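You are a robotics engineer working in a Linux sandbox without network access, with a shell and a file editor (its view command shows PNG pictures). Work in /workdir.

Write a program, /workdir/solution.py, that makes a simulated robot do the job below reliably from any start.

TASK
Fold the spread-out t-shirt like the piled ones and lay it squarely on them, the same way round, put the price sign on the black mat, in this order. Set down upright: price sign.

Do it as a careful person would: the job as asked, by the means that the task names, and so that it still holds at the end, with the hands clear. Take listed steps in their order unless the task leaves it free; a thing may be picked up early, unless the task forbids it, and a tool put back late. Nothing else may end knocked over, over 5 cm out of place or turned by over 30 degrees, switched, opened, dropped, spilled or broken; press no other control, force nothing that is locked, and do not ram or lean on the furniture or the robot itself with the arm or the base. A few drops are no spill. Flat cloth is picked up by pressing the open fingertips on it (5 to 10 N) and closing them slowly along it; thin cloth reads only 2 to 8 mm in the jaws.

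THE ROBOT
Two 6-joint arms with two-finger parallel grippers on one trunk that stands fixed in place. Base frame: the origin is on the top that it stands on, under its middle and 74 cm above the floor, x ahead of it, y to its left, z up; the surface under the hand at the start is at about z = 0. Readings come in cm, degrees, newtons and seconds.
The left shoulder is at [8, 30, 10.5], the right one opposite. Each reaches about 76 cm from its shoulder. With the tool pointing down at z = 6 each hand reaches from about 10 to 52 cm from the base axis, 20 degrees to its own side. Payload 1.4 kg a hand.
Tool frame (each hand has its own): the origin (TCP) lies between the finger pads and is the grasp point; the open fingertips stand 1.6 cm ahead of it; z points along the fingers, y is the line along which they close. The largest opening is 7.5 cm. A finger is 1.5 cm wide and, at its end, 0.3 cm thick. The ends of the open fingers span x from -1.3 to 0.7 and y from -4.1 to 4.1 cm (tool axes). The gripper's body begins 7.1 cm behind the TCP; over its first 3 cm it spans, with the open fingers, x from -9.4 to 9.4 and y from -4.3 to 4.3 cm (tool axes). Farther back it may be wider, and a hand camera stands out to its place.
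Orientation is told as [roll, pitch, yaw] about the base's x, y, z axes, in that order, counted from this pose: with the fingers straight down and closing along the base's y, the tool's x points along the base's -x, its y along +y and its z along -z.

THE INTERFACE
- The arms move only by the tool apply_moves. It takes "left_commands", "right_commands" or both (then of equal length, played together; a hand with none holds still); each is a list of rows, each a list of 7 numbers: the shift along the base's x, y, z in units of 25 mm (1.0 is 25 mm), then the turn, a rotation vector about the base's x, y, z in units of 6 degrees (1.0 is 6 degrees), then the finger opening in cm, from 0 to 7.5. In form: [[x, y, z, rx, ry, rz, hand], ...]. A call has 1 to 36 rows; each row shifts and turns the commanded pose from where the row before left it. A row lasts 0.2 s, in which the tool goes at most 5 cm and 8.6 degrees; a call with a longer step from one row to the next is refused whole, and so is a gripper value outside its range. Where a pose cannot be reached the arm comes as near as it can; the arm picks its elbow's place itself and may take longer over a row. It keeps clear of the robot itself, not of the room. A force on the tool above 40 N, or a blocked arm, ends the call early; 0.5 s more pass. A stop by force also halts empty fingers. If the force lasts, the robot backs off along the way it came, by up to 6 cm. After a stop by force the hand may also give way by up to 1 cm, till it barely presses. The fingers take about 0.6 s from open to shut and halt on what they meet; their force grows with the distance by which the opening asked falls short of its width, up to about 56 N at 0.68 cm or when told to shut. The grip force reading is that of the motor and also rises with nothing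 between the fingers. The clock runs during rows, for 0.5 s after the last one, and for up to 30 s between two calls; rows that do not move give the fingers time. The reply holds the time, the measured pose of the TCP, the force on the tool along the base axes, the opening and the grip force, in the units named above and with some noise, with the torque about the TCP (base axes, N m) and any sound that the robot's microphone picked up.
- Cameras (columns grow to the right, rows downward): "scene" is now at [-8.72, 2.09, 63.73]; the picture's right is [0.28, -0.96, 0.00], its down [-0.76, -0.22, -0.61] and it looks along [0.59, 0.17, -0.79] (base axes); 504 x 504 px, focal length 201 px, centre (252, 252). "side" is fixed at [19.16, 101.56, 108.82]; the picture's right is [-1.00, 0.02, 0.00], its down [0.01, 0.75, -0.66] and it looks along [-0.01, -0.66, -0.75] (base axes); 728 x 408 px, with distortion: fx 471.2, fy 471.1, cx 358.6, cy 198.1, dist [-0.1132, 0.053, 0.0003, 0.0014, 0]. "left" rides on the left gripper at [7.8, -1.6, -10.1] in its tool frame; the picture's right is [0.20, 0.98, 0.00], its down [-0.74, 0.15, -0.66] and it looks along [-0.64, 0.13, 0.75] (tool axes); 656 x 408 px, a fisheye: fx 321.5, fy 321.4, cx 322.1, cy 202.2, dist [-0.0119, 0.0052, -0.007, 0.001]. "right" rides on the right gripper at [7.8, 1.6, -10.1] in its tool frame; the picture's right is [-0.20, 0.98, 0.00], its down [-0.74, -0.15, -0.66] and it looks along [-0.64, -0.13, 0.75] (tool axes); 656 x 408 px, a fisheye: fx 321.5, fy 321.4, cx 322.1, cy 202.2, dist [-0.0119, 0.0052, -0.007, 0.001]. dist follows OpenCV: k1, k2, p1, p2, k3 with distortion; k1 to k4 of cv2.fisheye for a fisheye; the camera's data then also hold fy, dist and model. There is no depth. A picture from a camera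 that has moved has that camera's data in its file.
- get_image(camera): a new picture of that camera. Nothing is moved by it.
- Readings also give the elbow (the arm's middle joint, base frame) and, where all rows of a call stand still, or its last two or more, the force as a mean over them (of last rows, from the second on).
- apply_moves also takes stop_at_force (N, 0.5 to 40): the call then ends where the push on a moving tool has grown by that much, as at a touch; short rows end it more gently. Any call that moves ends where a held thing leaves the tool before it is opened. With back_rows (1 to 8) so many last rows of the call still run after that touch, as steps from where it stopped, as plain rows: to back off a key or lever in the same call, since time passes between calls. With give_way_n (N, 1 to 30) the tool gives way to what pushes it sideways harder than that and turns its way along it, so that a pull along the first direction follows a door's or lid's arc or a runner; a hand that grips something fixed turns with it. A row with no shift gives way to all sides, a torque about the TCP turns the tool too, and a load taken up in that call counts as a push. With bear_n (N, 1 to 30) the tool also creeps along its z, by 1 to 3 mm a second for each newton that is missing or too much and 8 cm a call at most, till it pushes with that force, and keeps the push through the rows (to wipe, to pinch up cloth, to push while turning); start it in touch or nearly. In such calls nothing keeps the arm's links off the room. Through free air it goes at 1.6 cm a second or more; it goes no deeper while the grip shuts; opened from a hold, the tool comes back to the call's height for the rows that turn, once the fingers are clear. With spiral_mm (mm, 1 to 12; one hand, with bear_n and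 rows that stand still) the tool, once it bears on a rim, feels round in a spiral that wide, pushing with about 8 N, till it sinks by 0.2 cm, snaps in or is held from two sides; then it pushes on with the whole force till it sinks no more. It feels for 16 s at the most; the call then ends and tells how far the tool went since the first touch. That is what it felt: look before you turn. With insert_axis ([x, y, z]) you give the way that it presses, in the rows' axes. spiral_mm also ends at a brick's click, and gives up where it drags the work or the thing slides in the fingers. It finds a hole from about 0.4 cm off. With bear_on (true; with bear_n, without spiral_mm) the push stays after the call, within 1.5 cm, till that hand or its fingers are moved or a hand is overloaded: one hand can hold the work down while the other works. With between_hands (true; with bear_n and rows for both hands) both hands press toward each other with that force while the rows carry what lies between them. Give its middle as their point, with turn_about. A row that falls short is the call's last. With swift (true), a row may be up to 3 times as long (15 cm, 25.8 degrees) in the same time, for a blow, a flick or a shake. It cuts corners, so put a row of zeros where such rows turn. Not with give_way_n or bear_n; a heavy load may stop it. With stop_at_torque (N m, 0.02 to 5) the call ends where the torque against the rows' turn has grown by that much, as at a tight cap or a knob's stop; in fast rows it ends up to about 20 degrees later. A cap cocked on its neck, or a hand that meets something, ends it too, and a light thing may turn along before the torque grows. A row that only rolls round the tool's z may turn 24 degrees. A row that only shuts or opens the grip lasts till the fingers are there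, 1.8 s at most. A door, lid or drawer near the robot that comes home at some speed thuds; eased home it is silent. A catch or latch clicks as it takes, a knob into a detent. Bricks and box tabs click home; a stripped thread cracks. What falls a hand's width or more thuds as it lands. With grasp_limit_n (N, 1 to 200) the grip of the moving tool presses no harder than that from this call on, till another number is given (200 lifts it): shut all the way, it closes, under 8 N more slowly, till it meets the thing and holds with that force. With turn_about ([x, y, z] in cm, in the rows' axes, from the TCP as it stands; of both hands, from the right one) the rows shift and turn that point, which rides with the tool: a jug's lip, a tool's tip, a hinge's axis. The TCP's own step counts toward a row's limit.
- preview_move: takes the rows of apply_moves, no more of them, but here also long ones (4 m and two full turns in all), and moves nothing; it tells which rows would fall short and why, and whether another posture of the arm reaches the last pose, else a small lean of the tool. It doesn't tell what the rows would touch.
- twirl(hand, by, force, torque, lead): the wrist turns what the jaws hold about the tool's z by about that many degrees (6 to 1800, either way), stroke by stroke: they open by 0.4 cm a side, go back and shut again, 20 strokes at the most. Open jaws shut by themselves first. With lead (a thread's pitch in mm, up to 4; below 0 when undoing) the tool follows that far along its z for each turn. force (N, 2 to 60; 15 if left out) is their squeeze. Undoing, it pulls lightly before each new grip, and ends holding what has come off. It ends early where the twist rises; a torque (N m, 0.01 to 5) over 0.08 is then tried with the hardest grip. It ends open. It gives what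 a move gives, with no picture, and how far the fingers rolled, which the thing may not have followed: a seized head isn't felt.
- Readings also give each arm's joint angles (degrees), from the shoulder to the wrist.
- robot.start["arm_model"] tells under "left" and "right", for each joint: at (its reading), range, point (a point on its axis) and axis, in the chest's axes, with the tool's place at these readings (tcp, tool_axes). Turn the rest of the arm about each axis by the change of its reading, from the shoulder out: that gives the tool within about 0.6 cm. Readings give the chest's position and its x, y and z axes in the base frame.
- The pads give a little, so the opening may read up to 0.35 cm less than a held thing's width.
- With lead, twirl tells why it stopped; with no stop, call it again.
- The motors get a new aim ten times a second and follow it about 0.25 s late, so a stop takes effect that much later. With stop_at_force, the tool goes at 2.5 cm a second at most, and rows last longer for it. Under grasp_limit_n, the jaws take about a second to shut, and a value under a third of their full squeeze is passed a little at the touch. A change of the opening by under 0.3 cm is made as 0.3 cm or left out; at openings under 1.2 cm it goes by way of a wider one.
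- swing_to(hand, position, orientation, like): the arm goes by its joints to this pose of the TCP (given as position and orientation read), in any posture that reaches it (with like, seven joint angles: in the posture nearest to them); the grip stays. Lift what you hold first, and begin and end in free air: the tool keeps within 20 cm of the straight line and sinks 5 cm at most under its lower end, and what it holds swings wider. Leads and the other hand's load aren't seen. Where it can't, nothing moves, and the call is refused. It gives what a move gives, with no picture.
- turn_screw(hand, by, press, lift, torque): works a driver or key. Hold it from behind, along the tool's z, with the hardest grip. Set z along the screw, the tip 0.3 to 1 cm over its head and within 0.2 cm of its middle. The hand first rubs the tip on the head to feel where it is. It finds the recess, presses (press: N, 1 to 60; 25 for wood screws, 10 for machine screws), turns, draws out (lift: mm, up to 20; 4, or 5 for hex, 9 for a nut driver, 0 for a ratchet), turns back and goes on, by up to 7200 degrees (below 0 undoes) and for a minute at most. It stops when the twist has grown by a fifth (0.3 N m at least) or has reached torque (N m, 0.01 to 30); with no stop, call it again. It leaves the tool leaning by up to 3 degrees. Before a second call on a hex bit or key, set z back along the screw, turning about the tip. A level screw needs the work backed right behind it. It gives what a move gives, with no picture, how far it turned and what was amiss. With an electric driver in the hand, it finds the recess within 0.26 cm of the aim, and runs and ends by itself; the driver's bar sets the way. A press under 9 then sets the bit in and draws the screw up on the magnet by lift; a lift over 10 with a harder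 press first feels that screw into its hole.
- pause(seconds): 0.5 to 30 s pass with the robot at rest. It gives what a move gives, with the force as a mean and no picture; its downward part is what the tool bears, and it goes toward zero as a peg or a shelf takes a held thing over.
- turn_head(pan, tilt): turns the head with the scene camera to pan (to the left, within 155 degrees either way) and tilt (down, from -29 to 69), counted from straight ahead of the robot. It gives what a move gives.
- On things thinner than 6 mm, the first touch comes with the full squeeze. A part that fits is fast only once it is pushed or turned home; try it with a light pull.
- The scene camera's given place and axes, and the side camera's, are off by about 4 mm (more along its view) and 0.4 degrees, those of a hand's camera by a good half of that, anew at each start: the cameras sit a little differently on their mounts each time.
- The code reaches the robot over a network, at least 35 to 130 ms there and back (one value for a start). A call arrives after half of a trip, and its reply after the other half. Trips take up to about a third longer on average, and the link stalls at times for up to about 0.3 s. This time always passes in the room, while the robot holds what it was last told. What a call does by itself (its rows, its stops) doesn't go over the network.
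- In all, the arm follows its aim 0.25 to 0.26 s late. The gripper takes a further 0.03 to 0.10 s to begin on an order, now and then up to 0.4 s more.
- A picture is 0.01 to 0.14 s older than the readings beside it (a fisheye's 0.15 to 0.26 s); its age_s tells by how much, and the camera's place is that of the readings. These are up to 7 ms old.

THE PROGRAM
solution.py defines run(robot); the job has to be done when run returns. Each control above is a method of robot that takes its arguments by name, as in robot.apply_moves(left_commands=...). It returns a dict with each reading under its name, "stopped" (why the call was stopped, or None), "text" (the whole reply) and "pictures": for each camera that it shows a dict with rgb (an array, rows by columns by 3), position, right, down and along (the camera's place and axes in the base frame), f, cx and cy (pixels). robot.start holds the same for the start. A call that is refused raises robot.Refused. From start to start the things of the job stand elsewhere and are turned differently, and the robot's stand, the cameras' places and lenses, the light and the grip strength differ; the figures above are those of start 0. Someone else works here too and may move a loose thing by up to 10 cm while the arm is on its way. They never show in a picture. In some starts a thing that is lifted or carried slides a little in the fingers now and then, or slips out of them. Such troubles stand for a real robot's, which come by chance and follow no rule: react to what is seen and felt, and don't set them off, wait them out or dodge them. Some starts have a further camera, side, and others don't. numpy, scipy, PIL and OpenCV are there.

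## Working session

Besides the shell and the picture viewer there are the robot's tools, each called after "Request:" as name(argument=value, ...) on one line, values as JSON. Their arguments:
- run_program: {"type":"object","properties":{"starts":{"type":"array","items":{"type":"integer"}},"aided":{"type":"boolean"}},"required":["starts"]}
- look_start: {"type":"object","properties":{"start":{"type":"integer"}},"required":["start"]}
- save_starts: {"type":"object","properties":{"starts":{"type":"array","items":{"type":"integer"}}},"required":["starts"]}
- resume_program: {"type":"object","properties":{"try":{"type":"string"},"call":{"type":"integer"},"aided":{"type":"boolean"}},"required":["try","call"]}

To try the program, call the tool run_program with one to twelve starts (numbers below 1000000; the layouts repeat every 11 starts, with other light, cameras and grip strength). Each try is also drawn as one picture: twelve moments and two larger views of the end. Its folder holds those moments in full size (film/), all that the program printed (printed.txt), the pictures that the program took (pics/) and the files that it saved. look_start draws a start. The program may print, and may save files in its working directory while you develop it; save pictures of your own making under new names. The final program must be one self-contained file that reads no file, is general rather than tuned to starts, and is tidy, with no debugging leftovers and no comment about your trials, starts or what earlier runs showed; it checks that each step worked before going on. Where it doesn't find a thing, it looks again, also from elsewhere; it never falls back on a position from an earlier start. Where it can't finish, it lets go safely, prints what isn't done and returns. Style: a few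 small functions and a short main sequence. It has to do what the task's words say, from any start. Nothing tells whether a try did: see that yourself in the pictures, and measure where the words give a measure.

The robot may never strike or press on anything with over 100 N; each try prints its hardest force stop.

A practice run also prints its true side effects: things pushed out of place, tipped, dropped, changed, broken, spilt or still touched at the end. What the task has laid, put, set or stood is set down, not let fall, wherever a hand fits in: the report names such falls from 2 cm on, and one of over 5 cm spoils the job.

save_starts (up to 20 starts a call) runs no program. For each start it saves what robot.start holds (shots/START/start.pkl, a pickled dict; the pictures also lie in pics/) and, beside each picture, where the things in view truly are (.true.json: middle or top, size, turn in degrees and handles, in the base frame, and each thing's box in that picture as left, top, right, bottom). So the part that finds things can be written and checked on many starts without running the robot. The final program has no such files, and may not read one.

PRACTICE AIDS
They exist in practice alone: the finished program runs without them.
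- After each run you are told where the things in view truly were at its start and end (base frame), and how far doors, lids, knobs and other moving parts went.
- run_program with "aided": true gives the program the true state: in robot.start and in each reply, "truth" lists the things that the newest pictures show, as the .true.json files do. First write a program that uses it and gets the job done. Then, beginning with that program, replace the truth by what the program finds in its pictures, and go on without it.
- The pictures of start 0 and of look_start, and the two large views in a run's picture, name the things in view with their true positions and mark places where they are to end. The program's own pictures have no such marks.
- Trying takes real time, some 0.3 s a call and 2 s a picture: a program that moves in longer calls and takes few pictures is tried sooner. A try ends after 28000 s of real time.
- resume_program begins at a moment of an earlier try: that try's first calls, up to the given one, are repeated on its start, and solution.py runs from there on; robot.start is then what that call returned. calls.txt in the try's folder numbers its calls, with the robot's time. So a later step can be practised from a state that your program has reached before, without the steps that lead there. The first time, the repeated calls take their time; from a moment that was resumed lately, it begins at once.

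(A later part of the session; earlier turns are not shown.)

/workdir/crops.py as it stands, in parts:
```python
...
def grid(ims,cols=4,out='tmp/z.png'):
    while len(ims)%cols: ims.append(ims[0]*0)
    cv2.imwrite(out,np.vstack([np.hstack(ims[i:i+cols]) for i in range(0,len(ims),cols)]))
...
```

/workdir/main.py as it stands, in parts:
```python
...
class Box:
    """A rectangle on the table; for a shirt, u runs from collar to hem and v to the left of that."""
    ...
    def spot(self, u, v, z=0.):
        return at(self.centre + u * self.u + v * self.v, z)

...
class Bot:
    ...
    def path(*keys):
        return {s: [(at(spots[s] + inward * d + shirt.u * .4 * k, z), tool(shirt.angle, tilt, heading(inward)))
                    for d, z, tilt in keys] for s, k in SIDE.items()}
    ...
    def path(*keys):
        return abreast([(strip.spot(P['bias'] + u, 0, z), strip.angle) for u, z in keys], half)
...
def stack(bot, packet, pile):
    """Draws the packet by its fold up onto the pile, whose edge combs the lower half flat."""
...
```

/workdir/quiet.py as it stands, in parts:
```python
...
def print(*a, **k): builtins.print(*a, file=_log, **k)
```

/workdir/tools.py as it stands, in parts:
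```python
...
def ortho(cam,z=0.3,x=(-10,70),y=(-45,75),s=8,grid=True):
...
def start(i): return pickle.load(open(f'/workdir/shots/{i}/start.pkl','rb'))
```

View /workdir/tmp/z.png

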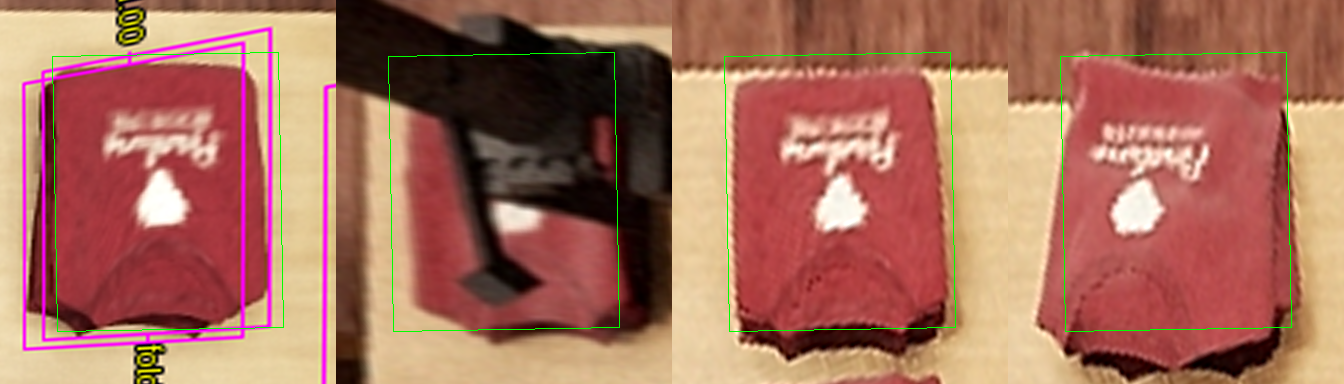

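```bash
cd /workdir && ls && wc -l main.py && cat main.py
```

```text
chk.py
crops.py
fake.py
kin.py
lib.py
main.py
old
pics
quiet.py
runs
sheet.py
shots
solution.py
start0
steps.py
strip.py
tmp
tools.py
tops.py
vis.py
552 main.py
"""Fold the spread-out t-shirt, lay it on the pile, then stand the price sign on the black mat.

The shirt stays print up: its sides and then its lower half are tucked underneath. A folded shirt
needs two hands and only one reaches the pile, so the pile is slid over for the stacking and back
to its place afterwards. Lengths are in cm and angles in degrees; a pose is that of the fingertips.
"""
import cv2
import numpy as np
from scipy import ndimage
from scipy.spatial.transform import Rotation as Rot

TIP = 1.6
UP = np.array([0., 0., 1.])
DOWN = Rot.from_matrix(np.diag([-1., 1., -1.]))
SIDE = {'left': 1, 'right': -1}
CELL = .25
GRID = np.stack(np.meshgrid(np.arange(-8, 66, CELL), np.arange(-46, 72, CELL), [0.], indexing='ij'), -1)[:, :, 0]
PILE_HEIGHT, STACK_HEIGHT, SIGN_HEIGHT = 4., 6.5, 6.
P = dict(thin=.12, h=12., back=13., run=15., hw=5.5, bias=1.5, turn='lead', line=0., grab=2.5, sz=8.5, lean=25)


class Trouble(Exception):
    """A step did not work."""


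def check(fine, what):
    if not fine:
        raise Trouble(what)


# Geometry

def way(angle):
    return np.array([np.cos(np.radians(angle)), np.sin(np.radians(angle)), 0.])


def heading(vector):
    return np.degrees(np.arctan2(vector[1], vector[0]))


def at(point, z):
    return np.array([point[0], point[1], z], float)


def apart(a, b):
    return np.hypot(a[0] - b[0], a[1] - b[1])


def tool(yaw, tilt=0., toward=None):
    """Fingers down and closing across the yaw, their tips leaning by tilt toward a heading."""
    lean = way((yaw if toward is None else toward) - 90) * np.radians(tilt)
    return Rot.from_rotvec(lean) * Rot.from_rotvec(UP * np.radians(yaw)) * DOWN


class Box:
    """A rectangle on the table; for a shirt, u runs from collar to hem and v to the left of that."""

    def __init__(self, centre, angle, length=0., width=0.):
        self.centre, self.angle, self.length, self.width = at(centre, 0), angle, length, width
        self.u, self.v = way(angle), way(angle + 90)

    def spot(self, u, v, z=0.):
        return at(self.centre + u * self.u + v * self.v, z)

    def matches(self, other, cm, degrees):
        return apart(self.centre, other.centre) < cm and abs(self.angle - other.angle) < degrees


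# Motion

class Arm:
    """The arm's reach, from its joint model."""

    def __init__(self, model, chest):
        self.foot, shoulder, _, elbow, pitch, swivel, roll = np.array(model['point']) + chest
        wrist = roll + np.array(model['axis'][6]) * np.dot(swivel - roll, model['axis'][6])
        self.offset = np.array(model['tool_axes']) @ (wrist - model['tcp'] - chest) - UP * TIP
        self.upper, self.fore, self.neck = np.linalg.norm([elbow - shoulder, pitch - elbow, wrist - pitch], axis=1)
        self.out, self.height = apart(shoulder, self.foot), shoulder[2]

    def lean(self, tip, turn, level=False):
        """The tool leaned outward just enough to reach tip; with level, keeping both tips equally high."""
        axis, across = np.cross(turn.apply(UP), way(heading(tip - self.foot))), turn.apply([0, 1, 0])
        if level and abs(axis @ across) > .6 * np.linalg.norm(axis):
            axis = across * (axis @ across)
        turns = Rot.from_rotvec(np.radians(np.arange(85.))[:, None] * axis / np.linalg.norm(axis)) * turn
        wrist, along = tip + turns.apply(self.offset) - at(self.foot, self.height), turns.apply(UP)
        radius = np.hypot(wrist[:, 0], wrist[:, 1])
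        slope = np.arctan2(along[:, 2], (along * wrist)[:, :2].sum(1) / radius)
        slope = np.where(slope > 2, slope - 2 * np.pi, slope)
        r, z = radius - self.out - self.neck * np.cos(slope), wrist[:, 2] - self.neck * np.sin(slope)
        span = np.hypot(r, z)
        bend = np.arccos(np.clip((span ** 2 + self.fore ** 2 - self.upper ** 2) / (2 * span * self.fore), -1, 1))
        fits = (span < self.upper + self.fore - 1) & (np.degrees(np.arctan2(z, r) - bend - slope) < 98)
        return turns[int(np.argmax(fits))]

    def arc(self, start, end):
        """Poses from start to end that swing round the arm's foot and keep the wrist within its range."""
        def polar(tip, turn):
            azimuth = heading(tip - self.foot)
            roll = (heading(turn.apply([0, 1, 0])) - azimuth + 90) % 360 - 180
            return np.array([azimuth, apart(tip, self.foot), tip[2], roll])
        between = np.linspace(polar(*start), polar(*end), 4)[1:-1]
        return [(at(self.foot + way(a) * r, z), tool(a + roll)) for a, r, z, roll in between] + [end]


def row(start, end, opening):
    shift = end[0] - start[0] - (end[1].apply(UP) - start[1].apply(UP)) * TIP
    return [*shift / 2.5, *np.degrees((end[1] * start[1].inv()).as_rotvec()) / 6, opening]


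class Bot:
    """The robot, with its latest readings and the poses and openings last asked of its hands."""

    def __init__(self, robot):
        self.robot, self.now = robot, robot.start
        self.arms = {s: Arm(self.now['arm_model'][s], np.array(self.now['chest position'])) for s in SIDE}
        self.aim = {s: self.pose(s) for s in SIDE}
        self.grip = {s: 7.5 for s in SIDE}

    def pose(self, s):
        turn = Rot.from_euler('xyz', self.now[s + '_orientation'], degrees=True) * DOWN
        return np.array(self.now[s + '_position']) + turn.apply(UP) * TIP, turn

    def opening(self, s):
        return self.now[s + '_opening']

    def snap(self, camera):
        return self.robot.get_image(camera=camera)['pictures'][camera]

    def send(self, rows, press=None):
        """Plays rows, pressing down with that many newtons if asked; False if they were cut short."""
        options = dict(bear_n=press, insert_axis=[0, 0, -1]) if press else {}
        count = len(next(iter(rows.values())))
        for part in np.array_split(np.arange(count), -(-count // 36)):
            commands = {s + '_commands': np.array(r, float)[part].tolist() for s, r in rows.items()}
            self.now = self.robot.apply_moves(**commands, **options)
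            self.grip.update({s: r[part[-1]][6] for s, r in rows.items()})
            if self.now['stopped'] or 'out of reach' in self.now['text']:
                self.aim.update({s: self.pose(s) for s in rows})
                return False
        if press:
            self.aim.update({s: (at(self.aim[s][0], self.pose(s)[0][2] - 1), self.aim[s][1]) for s in rows})
        return True

    def leg(self, goals, openings, step):
        """Rows that take the hands together in straight lines to their goals, step cm a row at most."""
        count = 1
        while True:
            rows, ends = {}, {}
            for s, (tip, turn) in goals.items():
                start, swing = self.aim[s], (turn * self.aim[s][1].inv()).as_rotvec()
                poses = [start]
                for k in np.arange(1, count + 1) / count:
                    point = start[0] + (tip - start[0]) * k
                    poses.append((point, self.arms[s].lean(point, Rot.from_rotvec(swing * k) * start[1])))
                rows[s], ends[s] = [row(a, b, openings[s]) for a, b in zip(poses, poses[1:])], poses[-1]
            every = np.concatenate(list(rows.values()))
            excess = max(np.linalg.norm(every[:, :3], axis=1).max() * 2.5 / step,
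                         np.linalg.norm(every[:, 3:6], axis=1).max() * 6 / 8.5)
            if excess <= 1:
                self.aim.update(ends)
                return rows
            count = int(count * excess) + 1
            check(count < 150, 'a hand has no smooth way to its goal')

    def go(self, paths, step=4.8, press=None, exact=False):
        """Moves the hands through their poses, each with an opening if given; exact makes up for sag."""
        rows, openings = {s: [] for s in paths}, dict(self.grip)
        slack = {s: (self.aim[s][0] - self.pose(s)[0]) * exact for s in paths}
        for keys in zip(*paths.values()):
            openings.update({s: key[2] for s, key in zip(paths, keys) if len(key) > 2})
            goals = {s: (key[0] + slack[s], key[1]) for s, key in zip(paths, keys)}
            for s, new in self.leg(goals, openings, step).items():
                rows[s] += new
        return self.send(rows, press)

    def route(self, s, pose, height):
        """Up to a safe height, round, and to the point that high above pose."""
        above = at(self.aim[s][0], max(height, self.aim[s][0][2])), self.aim[s][1]
        return [above] + self.arms[s].arc(above, (at(pose[0], height), pose[1]))

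    def reaches(self, s, path):
        poses = [self.aim[s]] + [(tip, self.arms[s].lean(tip, turn)) for tip, turn in path]
        rows = np.array([row(a, b, 7.5) for a, b in zip(poses, poses[1:])]).tolist()
        return 'fall short' not in self.robot.preview_move(**{s + '_commands': rows})['text']

    def rest(self, azimuth=62):
        poses = {s: (self.arms[s].foot + 29 * way(azimuth * k), tool(azimuth * k)) for s, k in SIDE.items()}
        self.go({s: self.route(s, poses[s], 15) for s in SIDE})


# Vision

def project(cam, points):
    x, y, z = np.moveaxis((points - cam['position']) @ np.array([cam['right'], cam['down'], cam['along']]).T, -1, 0)
    r = np.hypot(x, y) + 1e-9
    angle = np.arctan2(r, z)
    fisheye = cam.get('model') == 'fisheye'
    scale = (angle * np.polyval([*cam['dist'][::-1], 1], angle ** 2) if fisheye else np.tan(angle)) / r
    pixels = np.stack([cam['cx'] + cam['f'] * x * scale, cam['cy'] + cam.get('fy', cam['f']) * y * scale], -1) - .5
    return np.where(angle[..., None] < 1.05, pixels, -1e3).astype('f4')


def tints(cam, z):
    """Plans of the table at height z: how much redder, bluer and lighter than the bare wood each cell is."""
    rgb = cv2.remap(cam['rgb'].astype('f4'), project(cam, GRID + UP * z), None, cv2.INTER_LINEAR,
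                    borderValue=[np.nan] * 3)
    r, g, b = np.moveaxis(np.log(rgb + 10), -1, 0)
    plans = np.array([r - g, b - g, g])
    return plans - np.median(plans[:, g >= np.nanpercentile(g, 60)], 1)[:, None, None]


def blobs(mask):
    """The points of each patch of a plan that is a centimetre wide or more."""
    labels, count = ndimage.label(ndimage.binary_opening(ndimage.binary_fill_holes(mask), np.ones((4, 4))))
    return [GRID[labels == i + 1] for i in range(count)]


def cloths(cam, low, high):
    """Footprints of the red things that are seen to fill the heights from low to high."""
    masks = [ndimage.binary_fill_holes(tints(cam, z)[:2].sum(0) > .5) for z in {low, high}]
    return [points for points in blobs(np.all(masks, 0)) if len(points) * CELL ** 2 > 200]


def outline(points, angle, skip=.15):
    """The box round a garment, along its sides; the share skip at the collar end is left out of these."""
    for _ in range(4):
        u, v = points @ way(angle), points @ way(angle + 90)
        near, far = np.percentile(u, [.05, 99.5])
        cuts = np.arange(near + skip * (far - near), far - 2.5)
        sides = np.array([np.percentile(v[abs(u - cut) < 1], [0, 100]) for cut in cuts])
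        middle, half = sides.mean(1), len(cuts) // 2
        change = np.degrees(np.arctan(np.median(middle[-half:] - middle[:half]) / (len(cuts) - half)))
        angle += change
    angle -= change
    right, left = np.median(sides, 0)
    far = np.median([u[abs(v - cut) < 1].max() for cut in np.arange(right + 1, left - 1)])
    return Box((near + far) / 2 * way(angle) + (right + left) / 2 * way(angle + 90), angle, far - near, left - right)


def find_garment(cam, guess, low=.3, high=.3, skip=.15):
    """The red garment that covers the guessed place, or lies nearest to it."""
    found = cloths(cam, low, high)
    return found and outline(min(found, key=lambda p: apart(p.mean(0), guess.centre)), guess.angle, skip)


def find_shirt_and_pile(cam):
    shirts, piles = cloths(cam, .3, .3), sorted(cloths(cam, .5, PILE_HEIGHT), key=len)
    if len(piles) == 2:
        shirt, pile = outline(max(shirts, key=len), 0, .52), outline(piles[0], 0)
        return 1 < pile.length / pile.width < 1.5 and (shirt, pile)


def rectangle(points):
    centre, size, angle = cv2.minAreaRect(np.float32(points)[..., :2].copy())
    return Box(centre, angle + 90 * (size[0] < size[1]), max(size), min(size))


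def find_sign(cam):
    """The brown block's footprint: what its outline has in common at the heights of its foot and top."""
    red, blue, light = tints(cam, SIGN_HEIGHT)
    eye, signs = at(cam['position'], 0), []
    for points in blobs((light < -.4) & (red - blue > -.1) & (red + blue < .5)):
        if 15 < len(points) * CELL ** 2 < 90:
            foot = eye + (points - eye) * cam['position'][2] / (cam['position'][2] - SIGN_HEIGHT)
            area, common = cv2.intersectConvexConvex(*[cv2.convexHull(np.float32(p[:, :2])) for p in (points, foot)])
            signs += [rectangle(common)] if area > 10 else []
    signs = [sign for sign in signs if 6 < sign.length < 10 and 1.8 < sign.width < 4.8]
    return signs and min(signs, key=lambda sign: abs(sign.length - 8) + abs(sign.width - 3.2))


def find_mat(cam):
    red, blue, light = tints(cam, .2)
    for points in blobs((light < -.5) & (red - blue < -.1)):
        mat = rectangle(points)
        if 8 < mat.width and mat.length < 15 and len(points) * CELL ** 2 > .85 * mat.length * mat.width:
            return mat


def look(bot, what, find, *args):
    """Finds a thing with the head camera, if need be with the arms and the head turned elsewhere."""
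    for azimuth, pan in (62, None), (85, 25), (40, 0):
        bot.rest(azimuth)
        if pan is not None:
            bot.robot.turn_head(pan=pan, tilt=60)
        found = find(bot.snap('scene'), *args)
        if found:
            return found
    raise Trouble(f'{what} is not to be seen')


def look_for_mat(bot):
    """Searches the left arm's side of the table with its hand camera, then measures from close above."""
    for azimuth in 50, 85, 15, -20, 120:
        bot.go({'left': bot.route('left', (bot.arms['left'].foot + 28 * way(azimuth), tool(azimuth)), 24)})
        mat = find_mat(bot.snap('left'))
        if mat:
            yaw = heading(mat.centre - bot.arms['left'].foot)
            bot.go({'left': [(at(mat.centre, 14), tool(yaw))]})
            return find_mat(bot.snap('left')) or mat
    raise Trouble('the black mat is not to be seen')


# Handling cloth

def let_go(bot, aways, opening=2.5):
    bot.go({s: [(tip + UP * .1, turn, opening), (tip + UP * .2, turn), (tip + away + UP * .5, turn),
                (tip + away + UP * 8, turn)] for s, away in aways.items() for tip, turn in [bot.aim[s]]}, 3)


def pinch(bot, spots, opening):
    """Presses the open fingertips on the cloth and closes them along it; a hand that gets none tries again."""
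    spots = {s: (tip, bot.arms[s].lean(tip + UP * 3.5, turn, True)) for s, (tip, turn) in spots.items()}
    bot.go({s: bot.route(s, spot, 12) for s, spot in spots.items()})
    for force in 6, 8, 9:
        bot.go({s: [(tip + UP * 3.5, turn, opening)] for s, (tip, turn) in spots.items()}, 3)
        bot.go({s: [(tip + UP * .8, turn)] for s, (tip, turn) in spots.items()}, 1.5, exact=True)
        closing = [opening] * 5 + list(np.arange(opening - .5, 1.3, -.5)) + [0, 0, 0]
        bot.send({s: [[0, 0, -.001, 0, 0, 0, gap] for gap in closing] for s in spots}, force)
        spots = {s: spot for s, spot in spots.items() if bot.opening(s) < (P['thin'] if force < 7 else .12)}
        if not spots:
            return
        let_go(bot, {s: 0 for s in spots})
    raise Trouble('the fingers got no hold of the cloth')


def carry(bot, paths, step):
    moved = bot.go(paths, step)
    check(all(bot.opening(s) > .1 for s in paths), 'the shirt slipped out of the fingers')
    return moved


def slide(bot, shirt, goal, holds):
    """Slides and turns the shirt under lightly pressed fingertips; holds are (u, v, yaw) on it for each hand."""
    def poses(share, heights):
        box = Box(shirt.centre + (goal.centre - shirt.centre) * share, shirt.angle + (goal.angle - shirt.angle) * share)
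        return {s: (box.spot(u, v, heights[s]), tool(box.angle + yaw), 6) for s, (u, v, yaw) in holds.items()}
    start = poses(0, dict.fromkeys(holds, 1.))
    bot.go({s: bot.route(s, pose[:2], 12) + [(at(pose[0], 5), *pose[1:]), pose] for s, pose in start.items()})
    bot.send({s: [[0, 0, 0, 0, 0, 0, 6]] * 4 for s in holds}, 3)
    steps = [poses(share, {s: bot.aim[s][0][2] for s in holds}) for share in np.linspace(0, 1, 9)[1:]]
    bot.go({s: [step[s] for step in steps] for s in holds}, 4, 3)
    bot.go({s: [(at(tip, 9), turn)] for s in holds for tip, turn in [bot.pose(s)]}, 4)


def bring(bot, shirt, goal, holds, *sight):
    """Slides the shirt until it is seen to lie at the goal."""
    for _ in range(3):
        slide(bot, shirt, Box(goal.centre, goal.angle + np.clip(goal.angle - shirt.angle, -3, 3)), holds)
        shirt = look(bot, 'the shirt', find_garment, goal, *sight)
        if shirt.matches(goal, 2.2, 4.5):
            return shirt
    raise Trouble('the shirt does not follow the hands')


def tuck_side(bot, shirt, side, flap):
    """Lifts the shirt by a fold line at hem and shoulder and lays it down over the side that hangs from it."""
    inward, line = -side * shirt.v, side * (shirt.width / 2 - flap)
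    spots = {'left': shirt.spot(shirt.length / 2 - 3, line), 'right': shirt.spot(3.8 - shirt.length / 2, line - side * .4)}

    def path(*keys):
        return {s: [(at(spots[s] + inward * d + shirt.u * .4 * k, z), tool(shirt.angle, tilt, heading(inward)))
                    for d, z, tilt in keys] for s, k in SIDE.items()}
    pinch(bot, {s: (spot, tool(shirt.angle)) for s, spot in spots.items()}, 4.5)
    tilts, drag = ((22, 20, 15), 1.5) if side > 0 else ((-8, 0, 0), 2.5)
    carry(bot, path((2, 4, 0), (13.5, 17.5, tilts[0])), 3)
    carry(bot, path((10.5, 11, tilts[1]), (6 - drag, 4.5, tilts[2]), (1.25 - drag, 1.5, tilts[2])), 2)
    let_go(bot, dict.fromkeys(SIDE, -1.5 * inward))
    folded = look(bot, 'the shirt', find_garment, shirt, .6, .6, .52 if side < 0 else .15)
    check(abs(folded.width - shirt.width + flap) < 3, 'a side of the shirt did not fold under')
    return folded


def abreast(keys, half):
    """Paths for two hands that lean together over a strip's edges, from keys of (middle point, heading)."""
    return {s: [(point + k * half * way(angle + 90), tool(angle - 90 * k, 25 + 7 * k)) for point, angle in keys]
            for s, k in SIDE.items()}


def pinch_across(bot, strip, u, z, opening):
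    """Takes the strip at both edges; gives half the span at which the hands hold it taut."""
    pinch(bot, {s: p[0] for s, p in abreast([(strip.spot(u, 0, z), strip.angle)], strip.width / 2 - 1.9).items()}, opening)
    return apart(bot.pose('left')[0], bot.pose('right')[0]) / 2 + .6


def tuck_hem(bot, strip):
    """Lifts the strip by its middle, draws the hem in and lays the upper half down over it."""
    def path(*keys):
        return abreast([(strip.spot(P['bias'] + u, 0, z), strip.angle) for u, z in keys], half)
    half = pinch_across(bot, strip, P['bias'], 0, P['hw'])
    h, back, run = P['h'], P['back'], P['run']
    carry(bot, path((-1, 4.5), (-5, h), (-back, h)), 3)
    carry(bot, path((run * .4 - back, h - 1), (run * .8 - back, h / 2 + 1.5), (run - back, 3)), 3)
    let_go(bot, dict.fromkeys(SIDE, 1.5 * strip.u))
    packet = look(bot, 'the shirt', find_garment, Box(strip.spot(-10, 0), strip.angle), .5, 2.5)
    check(packet.length < .7 * strip.length, 'the hem did not fold under')
    return packet


def stack(bot, packet, pile):
    """Draws the packet by its fold up onto the pile, whose edge combs the lower half flat."""
    u = packet.length / 2 - P['grab']
    half = pinch_across(bot, packet, u, 1.5, 4.5)
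    start, end = packet.spot(u, 0), pile.spot(pile.length / 2 - 1.8, 0)
    keys = [(at(start + (end - start) * share, z), pile.angle) for share, z in ((.4, P['sz']), (.7, 8), (1, 6.5))]
    carry(bot, abreast([(at(start, P['sz']), packet.angle)] + keys, half), 2)
    let_go(bot, dict.fromkeys(SIDE, 1.5 * pile.u))
    stacked = look(bot, 'the pile', find_garment, pile, .5, STACK_HEIGHT)
    check(max(stacked.length - pile.length, stacked.width - pile.width) < 5, 'the shirt is not square on the pile')
    return stacked


def push(bot, s, pile, goal, side, tilt):
    """Pushes the pile by the foot of one side (1 for its left) along a smooth curve to the goal."""
    share = np.linspace(0, 1, 9)[:, None]
    chord = goal.centre - pile.centre
    first, last = (-side * box.v * np.linalg.norm(chord) for box in (pile, goal))
    points = pile.centre + share ** 2 * (3 - 2 * share) * chord + share * (1 - share) * ((1 - share) * first - share * last)
    courses = 6 * share * (1 - share) * chord + (1 - share) * (1 - 3 * share) * first - share * (2 - 3 * share) * last
    keys = [(point - way(heading(course)) * (pile.width / 2 + gap), heading(course))
            for point, course, gap in zip([points[0], *points], [courses[0], *courses], [3.5, *(.7 - 1.2 * share[:, 0])])]
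    path = [(tip, bot.arms[s].lean(at(tip, 2), tool(a + 90 + 90 * side, tilt, a), True)) for tip, a in keys]
    tip, turn = path[0]
    bot.go({s: bot.route(s, path[0], 14) + [(at(tip, 3), turn, 7.5), (at(tip, 1), turn)]})
    bot.send({s: [[0, 0, -.001, 0, 0, 0, 7.5]] * 5}, 2)
    bot.go({s: [(at(tip, bot.aim[s][0][2] + .7), turn) for tip, turn in path[1:]]}, 1.8, 2)
    tip, turn = bot.aim[s]
    bot.go({s: [(at(tip + side * goal.v * 4, z), turn) for z in (2, 14)]}, 4)


# The sign

def sign_grip(bot, s, sign):
    """A pose that takes the sign by its faces and keeps the hand clear of the robot."""
    azimuth = heading(sign.centre - bot.arms[s].foot)
    yaw = azimuth + (sign.angle - azimuth + 90) % 180 - 90
    for shift in 0, 1.3, -1.3, 2.5, -2.5:
        for tilt in 0, 20, -20:
            tip, turn = sign.spot(shift, 0, 2.5), tool(yaw, tilt)
            if bot.reaches(s, bot.route(s, (tip, turn), 11) + [(tip - UP, turn)]):
                return tip, turn, yaw, tilt
    raise Trouble('the sign stands where no hand fits')


def carry_sign(bot, s, sign, goal):
    """One try at taking the sign, carrying it just above the table and setting it down at the goal."""
    for _ in range(4):
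        tip, turn, yaw, tilt = sign_grip(bot, s, sign)
        bot.go({s: [key + (7.5,) for key in bot.route(s, (tip, turn), 11)]})
        before, sign = sign, find_sign(bot.snap(s))
        if not sign:
            return
        if apart(sign.centre, before.centre) < .6:
            break
    else:
        return
    tip, turn, yaw, tilt = sign_grip(bot, s, sign)
    if bot.go({s: [(tip, turn)]}, 2, exact=True):
        bot.go({s: [(*bot.aim[s], 0)] * 4})
    if 2 < bot.opening(s) < 4.2:
        shift, end = (tip - sign.centre) @ way(yaw), goal.centre - bot.arms[s].foot
        yaw_end = heading(end) + (goal.angle - heading(end) + 90) % 180 - 90
        place = at(goal.centre + shift * way(yaw_end), 4.5), tool(yaw_end, tilt)
        clear = at((22, min(max(tip[1], -10), 10)), 4.5), turn
        bot.go({s: [(tip + UP * 2, turn), clear] + bot.arms[s].arc(clear, place)}, 3, exact=True)
        if bot.opening(s) > 2:
            bot.go({s: [(place[0] - UP * 1.5, place[1])]}, 1, exact=True)
            bot.send({s: [[0, 0, -.001, 0, 0, 0, 0]] * 4}, 3)
    tip, turn = bot.pose(s)
    bot.go({s: [(tip, turn, gap) for gap in (4, 5, 7.5)] + [(at(tip, 12), turn)]}, 2)


def move_sign(bot, s, goal, within):
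    """Moves the sign until it is seen standing at the goal."""
    sign = None
    for _ in range(5):
        carry_sign(bot, s, sign or look(bot, 'the upright sign', find_sign), goal)
        sign = find_sign(bot.snap(s))
        if sign and apart(sign.centre, goal.centre) < within:
            return
    raise Trouble('the sign did not get to its place')


# The job

def fold_shirt(bot, shirt, width):
    """Side folds with the shirt aslant, where the arms don't cross; then the hem, with it straight ahead."""
    shirt = bring(bot, shirt, Box((31.5, 8), 62), {'left': (12, 10, 0), 'right': (-14, -11, 0)}, .3, .3, .52)
    flap = (shirt.width - width + .3) / 2
    strip = tuck_side(bot, tuck_side(bot, shirt, -1, flap), 1, flap)
    edge = 5 * (P['turn'] != 'mid')
    holds = {'left': (16, -edge, 0), 'right': (-15, edge, 0)} if P['turn'] != 'along' else {'left': (16, -edge, -90), 'right': (-15, edge, 90)}
    if P['line']:
        return tuck_hem(bot, bring(bot, strip, Box((30, -1), P['line']), holds, 1, 1))
    slide(bot, strip, Box((30.5, 6), 24), holds)
    strip = look(bot, 'the shirt', find_garment, Box((30.5, 6), 24), 1, 1)
    holds = {'left': (-14, edge, -90 * (P['turn'] == 'along')), 'right': (15, -edge, 0)}
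    return tuck_hem(bot, bring(bot, strip, Box((30, 10), 0), holds, 1, 1))


def fetch_pile(bot, pile, packet):
    goal = Box(packet.spot((packet.length + pile.length) / 2 + 2.5, 0), packet.angle)
    for _ in range(3):
        push(bot, 'left', pile, goal, 1, 0)
        seen = look(bot, 'the pile', find_garment, goal, .5, PILE_HEIGHT)
        pile = Box(seen.spot((seen.length - pile.length) / 2, 0), seen.angle, pile.length, pile.width)
        if (pile.centre - goal.centre) @ goal.v < 1.5:
            return pile
        goal = Box(pile.centre - pile.v * ((pile.centre - goal.centre) @ goal.v), pile.angle)
    raise Trouble('the pile does not slide')


def return_pile(bot, pile, home):
    for _ in range(4):
        if pile.centre[1] < 19:
            push(bot, 'right', pile, Box(pile.centre + (home.centre - pile.centre) * (24 - pile.centre[1]) / (home.centre[1] - pile.centre[1]), home.angle), -1, P['lean'])
        else:
            push(bot, 'left', pile, home, -1, P['lean'])
        seen = look(bot, 'the pile', find_garment, Box(pile.spot(0, 15), home.angle), .5, STACK_HEIGHT)
        pile = Box(seen.centre, seen.angle, pile.length, pile.width)
        if pile.matches(home, 3.5, 15):
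            return
    raise Trouble('the pile is not back in its place')


def do_job(bot, steps):
    if apart(look(bot, 'the upright sign', find_sign).centre, (31.5, 8)) < 33:
        move_sign(bot, 'right', Box((27, -33), 0), 4)
    shirt, pile = look(bot, 'the shirt or the pile', find_shirt_and_pile)
    packet = fold_shirt(bot, shirt, pile.width)
    steps.pop(0)
    home = look(bot, 'the pile', find_garment, pile, .5, PILE_HEIGHT)
    pile = fetch_pile(bot, home, packet)
    stack(bot, packet, pile)
    return_pile(bot, pile, home)
    steps.pop(0)
    if look(bot, 'the upright sign', find_sign).centre[1] < -3:
        move_sign(bot, 'right', Box((26, 2), 0), 5)
    move_sign(bot, 'left', look_for_mat(bot), 2)
    bot.rest()


def run(robot):
    bot = Bot(robot)
    steps = ['fold the shirt', 'lay it on the pile', 'put the sign on the mat']
    try:
        do_job(bot, steps)
    except (Trouble, robot.Refused) as trouble:
        print(f'Stopped: {trouble}. Not done: {", ".join(steps)}.')
        let_go(bot, dict.fromkeys(SIDE, 0), 7.5)
        bot.rest()
```

```bash
cd /workdir && cat quiet.py && cat tmp/tv.py && cat fake.py && cat chk.py && cat tools.py && cat crops.py && cat strip.py
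```

```text
import builtins
_log = open('log.txt', 'w', buffering=1)
def print(*a, **k): builtins.print(*a, file=_log, **k)
import sys,glob,json,time; sys.path.insert(0,'/workdir')
from main import *
from tools import loadpic,start
np.set_printoptions(precision=1,suppress=True,linewidth=200)
E=[];S=[]
for s in range(60):
    cam=start(s)['pictures']['scene']; T={}
    for f in glob.glob(f'shots/{s}/pics/*.true.json'):
        for t in json.load(open(f))['things']: T[t['name']]=t
    t=T['red t-shirt']; hem=np.mean(t['own_corners'][:2],0); a=heading(hem-t['neck']); c=hem-22.4*way(a)
    b=outline(max(cloths(cam,.3,.3),key=len),0,.52)
    E.append([*(b.centre-c)[:2],b.angle-a,b.length,b.width])
    g=find_sign(cam); t=T['price sign']
    if g: S.append([*(g.centre-t['centre'])[:2],(g.angle-t['yaw']+90)%180-90,g.length,g.width])
    else: print('no sign',s)
for n,E in(('shirt',E),('sign',S)):
    E=np.array(E); print(n,E.mean(0),E.std(0),E.min(0),E.max(0),E.argmin(0),E.argmax(0))
for d in sorted(glob.glob('runs/018_start*')):
    L=[l for l in open(d+'/log.txt')]
    ps=sorted(glob.glob(d+'/pics/*scene.png'))
    if len(ps)<8: continue
    for q,g in((ps[-4],Box((44,52),0)),(ps[-2],Box((46,10),0))):
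        t0=time.time(); b=find_garment(loadpic(q),g,.5,4); print(d[-7:],b.centre[:2],'%.1f %.1f %.1f'%(b.angle,b.length,b.width),end=' | ')
    P_=[l.strip() for l in L if l.startswith('    [')]; print(P_[-4:-2], '%.2f'%(time.time()-t0))
import numpy as np, json, glob
from kin import *
import kin
from tools import start
def selfclear(side,q):
    C=capsules(side,q); y=30 if side=='left' else -30
    obs=dict(base=(np.array([6,y,0.]),np.array([6,y,10.]),5.),upper=C['upper'],mastfoot=(np.array([0,0,0.]),np.array([0,0,6.]),5.5),mast=(np.array([0,0,8.]),np.array([-12,0,45.]),2.5))
    return min((round(segd(C[i][0],C[i][1],b[0],b[1])-C[i][2]-b[2],1),i,j) for i in ('body','cam','fing','hand','motor') for j,b in obs.items())
def lowest(side,q):
    P,A=fk(side,q); x,y,z=A.T
    pts=[P-z*7.1+a*x*9.4+b*y*4.3 for a in(-1,1) for b in(-1,1)]+[P-z*10+x*10+b*y*2 for b in (-1,1)]
    return min(p[2] for p in pts)
class Fake:
    class Refused(Exception): pass
    def __init__(s,i,verbose=True):
        s.start=start(i); s.now=dict(s.start); s.t=0; s.verbose=verbose; s.worst=[]
        T={}
        for f in glob.glob(f'/workdir/shots/{i}/pics/*.true.json'):
            for t in json.load(open(f))['things']: T[t['name']+str(t.get('centre'))]=t
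        s.start['truth']=list(T.values())
        s.P={k:np.array(s.start[k+'_position'],float) for k in('left','right')}; s.A={k:ori(*s.start[k+'_orientation']) for k in s.P}
        s.q={k:np.array(s.start[k+'_joint angles']) for k in s.P}
    def apply_moves(s,left_commands=None,right_commands=None,**o):
        cm={k:v for k,v in(('left',left_commands),('right',right_commands)) if v}
        n=len(next(iter(cm.values()))); assert n<=36 and all(len(v)==n for v in cm.values())
        err=(0,);cl=(99,);sc=(99,);lo=99
        for i in range(n):
            for k,v in cm.items():
                r=np.array(v[i]); assert np.linalg.norm(r[:3])<=2.001*(3 if o.get('swift') else 1) and np.linalg.norm(r[3:6])*6<=24.01 and 0<=r[6]<=7.5,r
                s.P[k]=s.P[k]+r[:3]*2.5; s.A[k]=Rot.from_rotvec(np.radians(r[3:6]*6)).as_matrix()@s.A[k]
                if r[:6].any():
                    s.q[k],e=ik(k,s.P[k],s.A[k],s.q[k]); err=max(err,(round(e,1),k,i)); sc=min(sc,selfclear(k,s.q[k])+(k,i)); lo=min(lo,lowest(k,s.q[k]))
                s.now[k+'_opening']=max(r[6],.3); s.now[k+'_grasp_force']=50 if r[6]<.1 else 0
            cl=min(cl,clearance(s.q['left'],s.q['right'])+(i,))
        s.t+=n*.2+.6
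        bad=err[0]>.25 or cl[0]<4 or sc[0]<3.5 or lo<1.5
        if s.verbose or bad: print('   ','!!!' if bad else 'ok ',n,'rows err',*err,'| arms',*cl,'| self',*sc,'| low %.1f'%lo)
        for k in s.P:
            s.now[k+'_position']=list(s.P[k]); s.now[k+'_orientation']=list(Rot.from_matrix(s.A[k]@kin.DOWN).as_euler('xyz',degrees=True)); s.now[k+'_joint angles']=list(s.q[k])
        s.now['time_s']=s.t; s.now['text']=''
        return dict(s.now)
    def get_image(s,camera): return {'pictures':{camera:s.start['pictures'][camera]},'truth':s.start['truth']}
    def turn_head(s,**k): return dict(s.now)
    def pause(s,**k): return dict(s.now)
import solution, fake, io, contextlib, sys
solution.FAKE=True
buf=io.StringIO()
try:
    with contextlib.redirect_stdout(buf): solution.run(fake.Fake(int(sys.argv[1]) if len(sys.argv)>1 else 3,True))
finally:
    L=buf.getvalue().splitlines()
    for i,l in enumerate(L):
        if '!!!' in l: print(l[:130],'<<',L[i+1][:90])
    print(L[-1][:100])
import numpy as np, cv2, pickle, json
def project(cam, P):
    P=np.asarray(P,float)
    d=P-np.asarray(cam['position'],float)
    x=d@np.asarray(cam['right']); y=d@np.asarray(cam['down']); z=d@np.asarray(cam['along'])
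    fy=cam.get('fy',cam['f'])
    if cam.get('model')=='fisheye':
        r=np.hypot(x,y); t=np.arctan2(r,z); k=cam['dist']
        td=t*(1+k[0]*t**2+k[1]*t**4+k[2]*t**6+k[3]*t**8); s=td/np.maximum(r,1e-9)
        u,v=x*s,y*s; ok=t<1.25
    else:
        ok=z>1; z=np.maximum(z,1); u,v=x/z,y/z
        if 'dist' in cam:
            k1,k2,p1,p2,k3=cam['dist']; r2=u*u+v*v; g=1+k1*r2+k2*r2**2+k3*r2**3
            u,v=u*g+2*p1*u*v+p2*(r2+2*u*u), v*g+p1*(r2+2*v*v)+2*p2*u*v
    return np.stack([np.where(ok,cam['cx']+cam['f']*u,-1e4),np.where(ok,cam['cy']+fy*v,-1e4)],-1)
def ortho(cam,z=0.3,x=(-10,70),y=(-45,75),s=8,grid=True):
    xs=x[1]-(np.arange(int((x[1]-x[0])*s))+.5)/s; ys=y[1]-(np.arange(int((y[1]-y[0])*s))+.5)/s
    X,Y=np.meshgrid(xs,ys,indexing='ij')
    uv=project(cam,np.stack([X,Y,np.full_like(X,z)],-1)).astype(np.float32)-0.5
    im=cv2.remap(cam['rgb'],uv[...,0],uv[...,1],cv2.INTER_CUBIC)[:,:,::-1].copy()
    if grid:
        for gx in range(int(np.ceil(x[0]/10))*10,int(x[1]),10):
            for gy in range(int(np.ceil(y[0]/10))*10,int(y[1]),10):
                p=(int((y[1]-gy)*s),int((x[1]-gx)*s)); cv2.drawMarker(im,p,(255,255,0),cv2.MARKER_CROSS,7)
                if gx==int(np.ceil(x[0]/10))*10: cv2.putText(im,str(gy),(p[0]+3,p[1]-3),0,.4,(255,255,0))
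                if gy==int(np.ceil(y[0]/10))*10: cv2.putText(im,str(gx),(p[0]-22,p[1]-3),0,.4,(255,255,0))
    return im
def loadpic(path):
    cam=json.load(open(path[:-4]+'.json')); cam['rgb']=cv2.imread(path)[:,:,::-1].copy(); return cam
def start(i): return pickle.load(open(f'/workdir/shots/{i}/start.pkl','rb'))
import sys, glob, os
from tools import *
def crop(q, at=(36,12,2), rad=24, size=(480,340)):
    im=cv2.imread(q); cam=loadpic(q)
    if 'scene' in q or 'side' in q:
        u,v=project(cam,at); r=cam['f']*rad/np.linalg.norm(np.array(cam['position'])-at)
        im=cv2.getRectSubPix(im,(int(2*r*size[0]/size[1]*.8),int(1.6*r)),(float(u),float(v)))
    im=cv2.resize(im,size,interpolation=cv2.INTER_CUBIC); cv2.putText(im,q.split('/')[1][-6:]+' '+os.path.basename(q)[:-4],(4,14),0,.5,(0,255,255),1)
    return im
def grid(ims,cols=4,out='tmp/z.png'):
    while len(ims)%cols: ims.append(ims[0]*0)
    cv2.imwrite(out,np.vstack([np.hstack(ims[i:i+cols]) for i in range(0,len(ims),cols)]))
def pics(d): return sorted(glob.glob(glob.glob(f'runs/{d}')[0]+'/pics/*.png'))
if __name__=='__main__':
    p=pics(sys.argv[1]); at=eval(sys.argv[3]) if len(sys.argv)>3 else (36,12,2)
    grid([crop(p[int(i)],at) for i in sys.argv[2].split(',')],3)
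import sys,glob
from tools import *
run=sys.argv[1]; specs=eval(sys.argv[2]); S=float(sys.argv[3]) if len(sys.argv)>3 else 4
only=eval(sys.argv[4]) if len(sys.argv)>4 else None
ds=sorted(glob.glob(f'runs/{run}_start*'),key=lambda d:int(d.split('start')[1]))
ds=[d for d in ds if len(glob.glob(f'{d}/pics/*scene.png'))>3 and (only is None or int(d.split('start')[1]) in only)]
rows=[]
for i,cx,cy,z in specs:
    ims=[]
    for d in ds:
        ps=sorted(glob.glob(f'{d}/pics/*scene.png'))
        im=ortho(loadpic(ps[min(i,len(ps)-1)]),z=z,x=(cx-21,cx+21),y=(cy-21,cy+21),s=S,grid=False)
        cv2.putText(im,d.split('start')[1],(5,20),0,.6,(0,255,255),2); ims.append(im)
    rows.append(np.hstack(ims))
cv2.imwrite('tmp/z.png',np.vstack(rows))
```

```bash
cd /workdir && cat > tmp/sg.py <<'EOF'
import sys,glob,json,time; sys.path.insert(0,'/workdir')
from main import *
from tools import loadpic,start,ortho
from crops import grid
ims=[]
for s in range(0,24):
    cam=start(s)['pictures']['scene']; T={}
    for f in glob.glob(f'shots/{s}/pics/*.true.json'):
        for t in json.load(open(f))['things']: T[t['name']]=t
    t=T['price sign']; c=t['centre']
    im=ortho(cam,z=6,x=(c[0]-10,c[0]+10),y=(c[1]-10,c[1]+10),s=10,grid=False)
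    b=Box(c,t['yaw'])
    pts=np.array([b.spot(u,v) for u,v in((4,1.6),(4,-1.6),(-4,-1.6),(-4,1.6))])
    px=np.stack([(c[1]+10-pts[:,1])*10,(c[0]+10-pts[:,0])*10],1).astype(np.int32)
    cv2.polylines(im,[px],True,(0,255,0),1); cv2.putText(im,f'{s} {c[0]:.0f},{c[1]:.0f}',(4,14),0,.5,(0,255,255),1)
    ims.append(im)
print(t)
grid(ims,8)
EOF
python3 tmp/sg.py
```

```text
{'name': 'price sign', 'centre': [5.8, -14.6, 3.0], 'size': [8.0, 3.2, 6.0], 'yaw': 131.0, 'tilt': 0, 'foot_top_z': [0.0, 6.0]}
```

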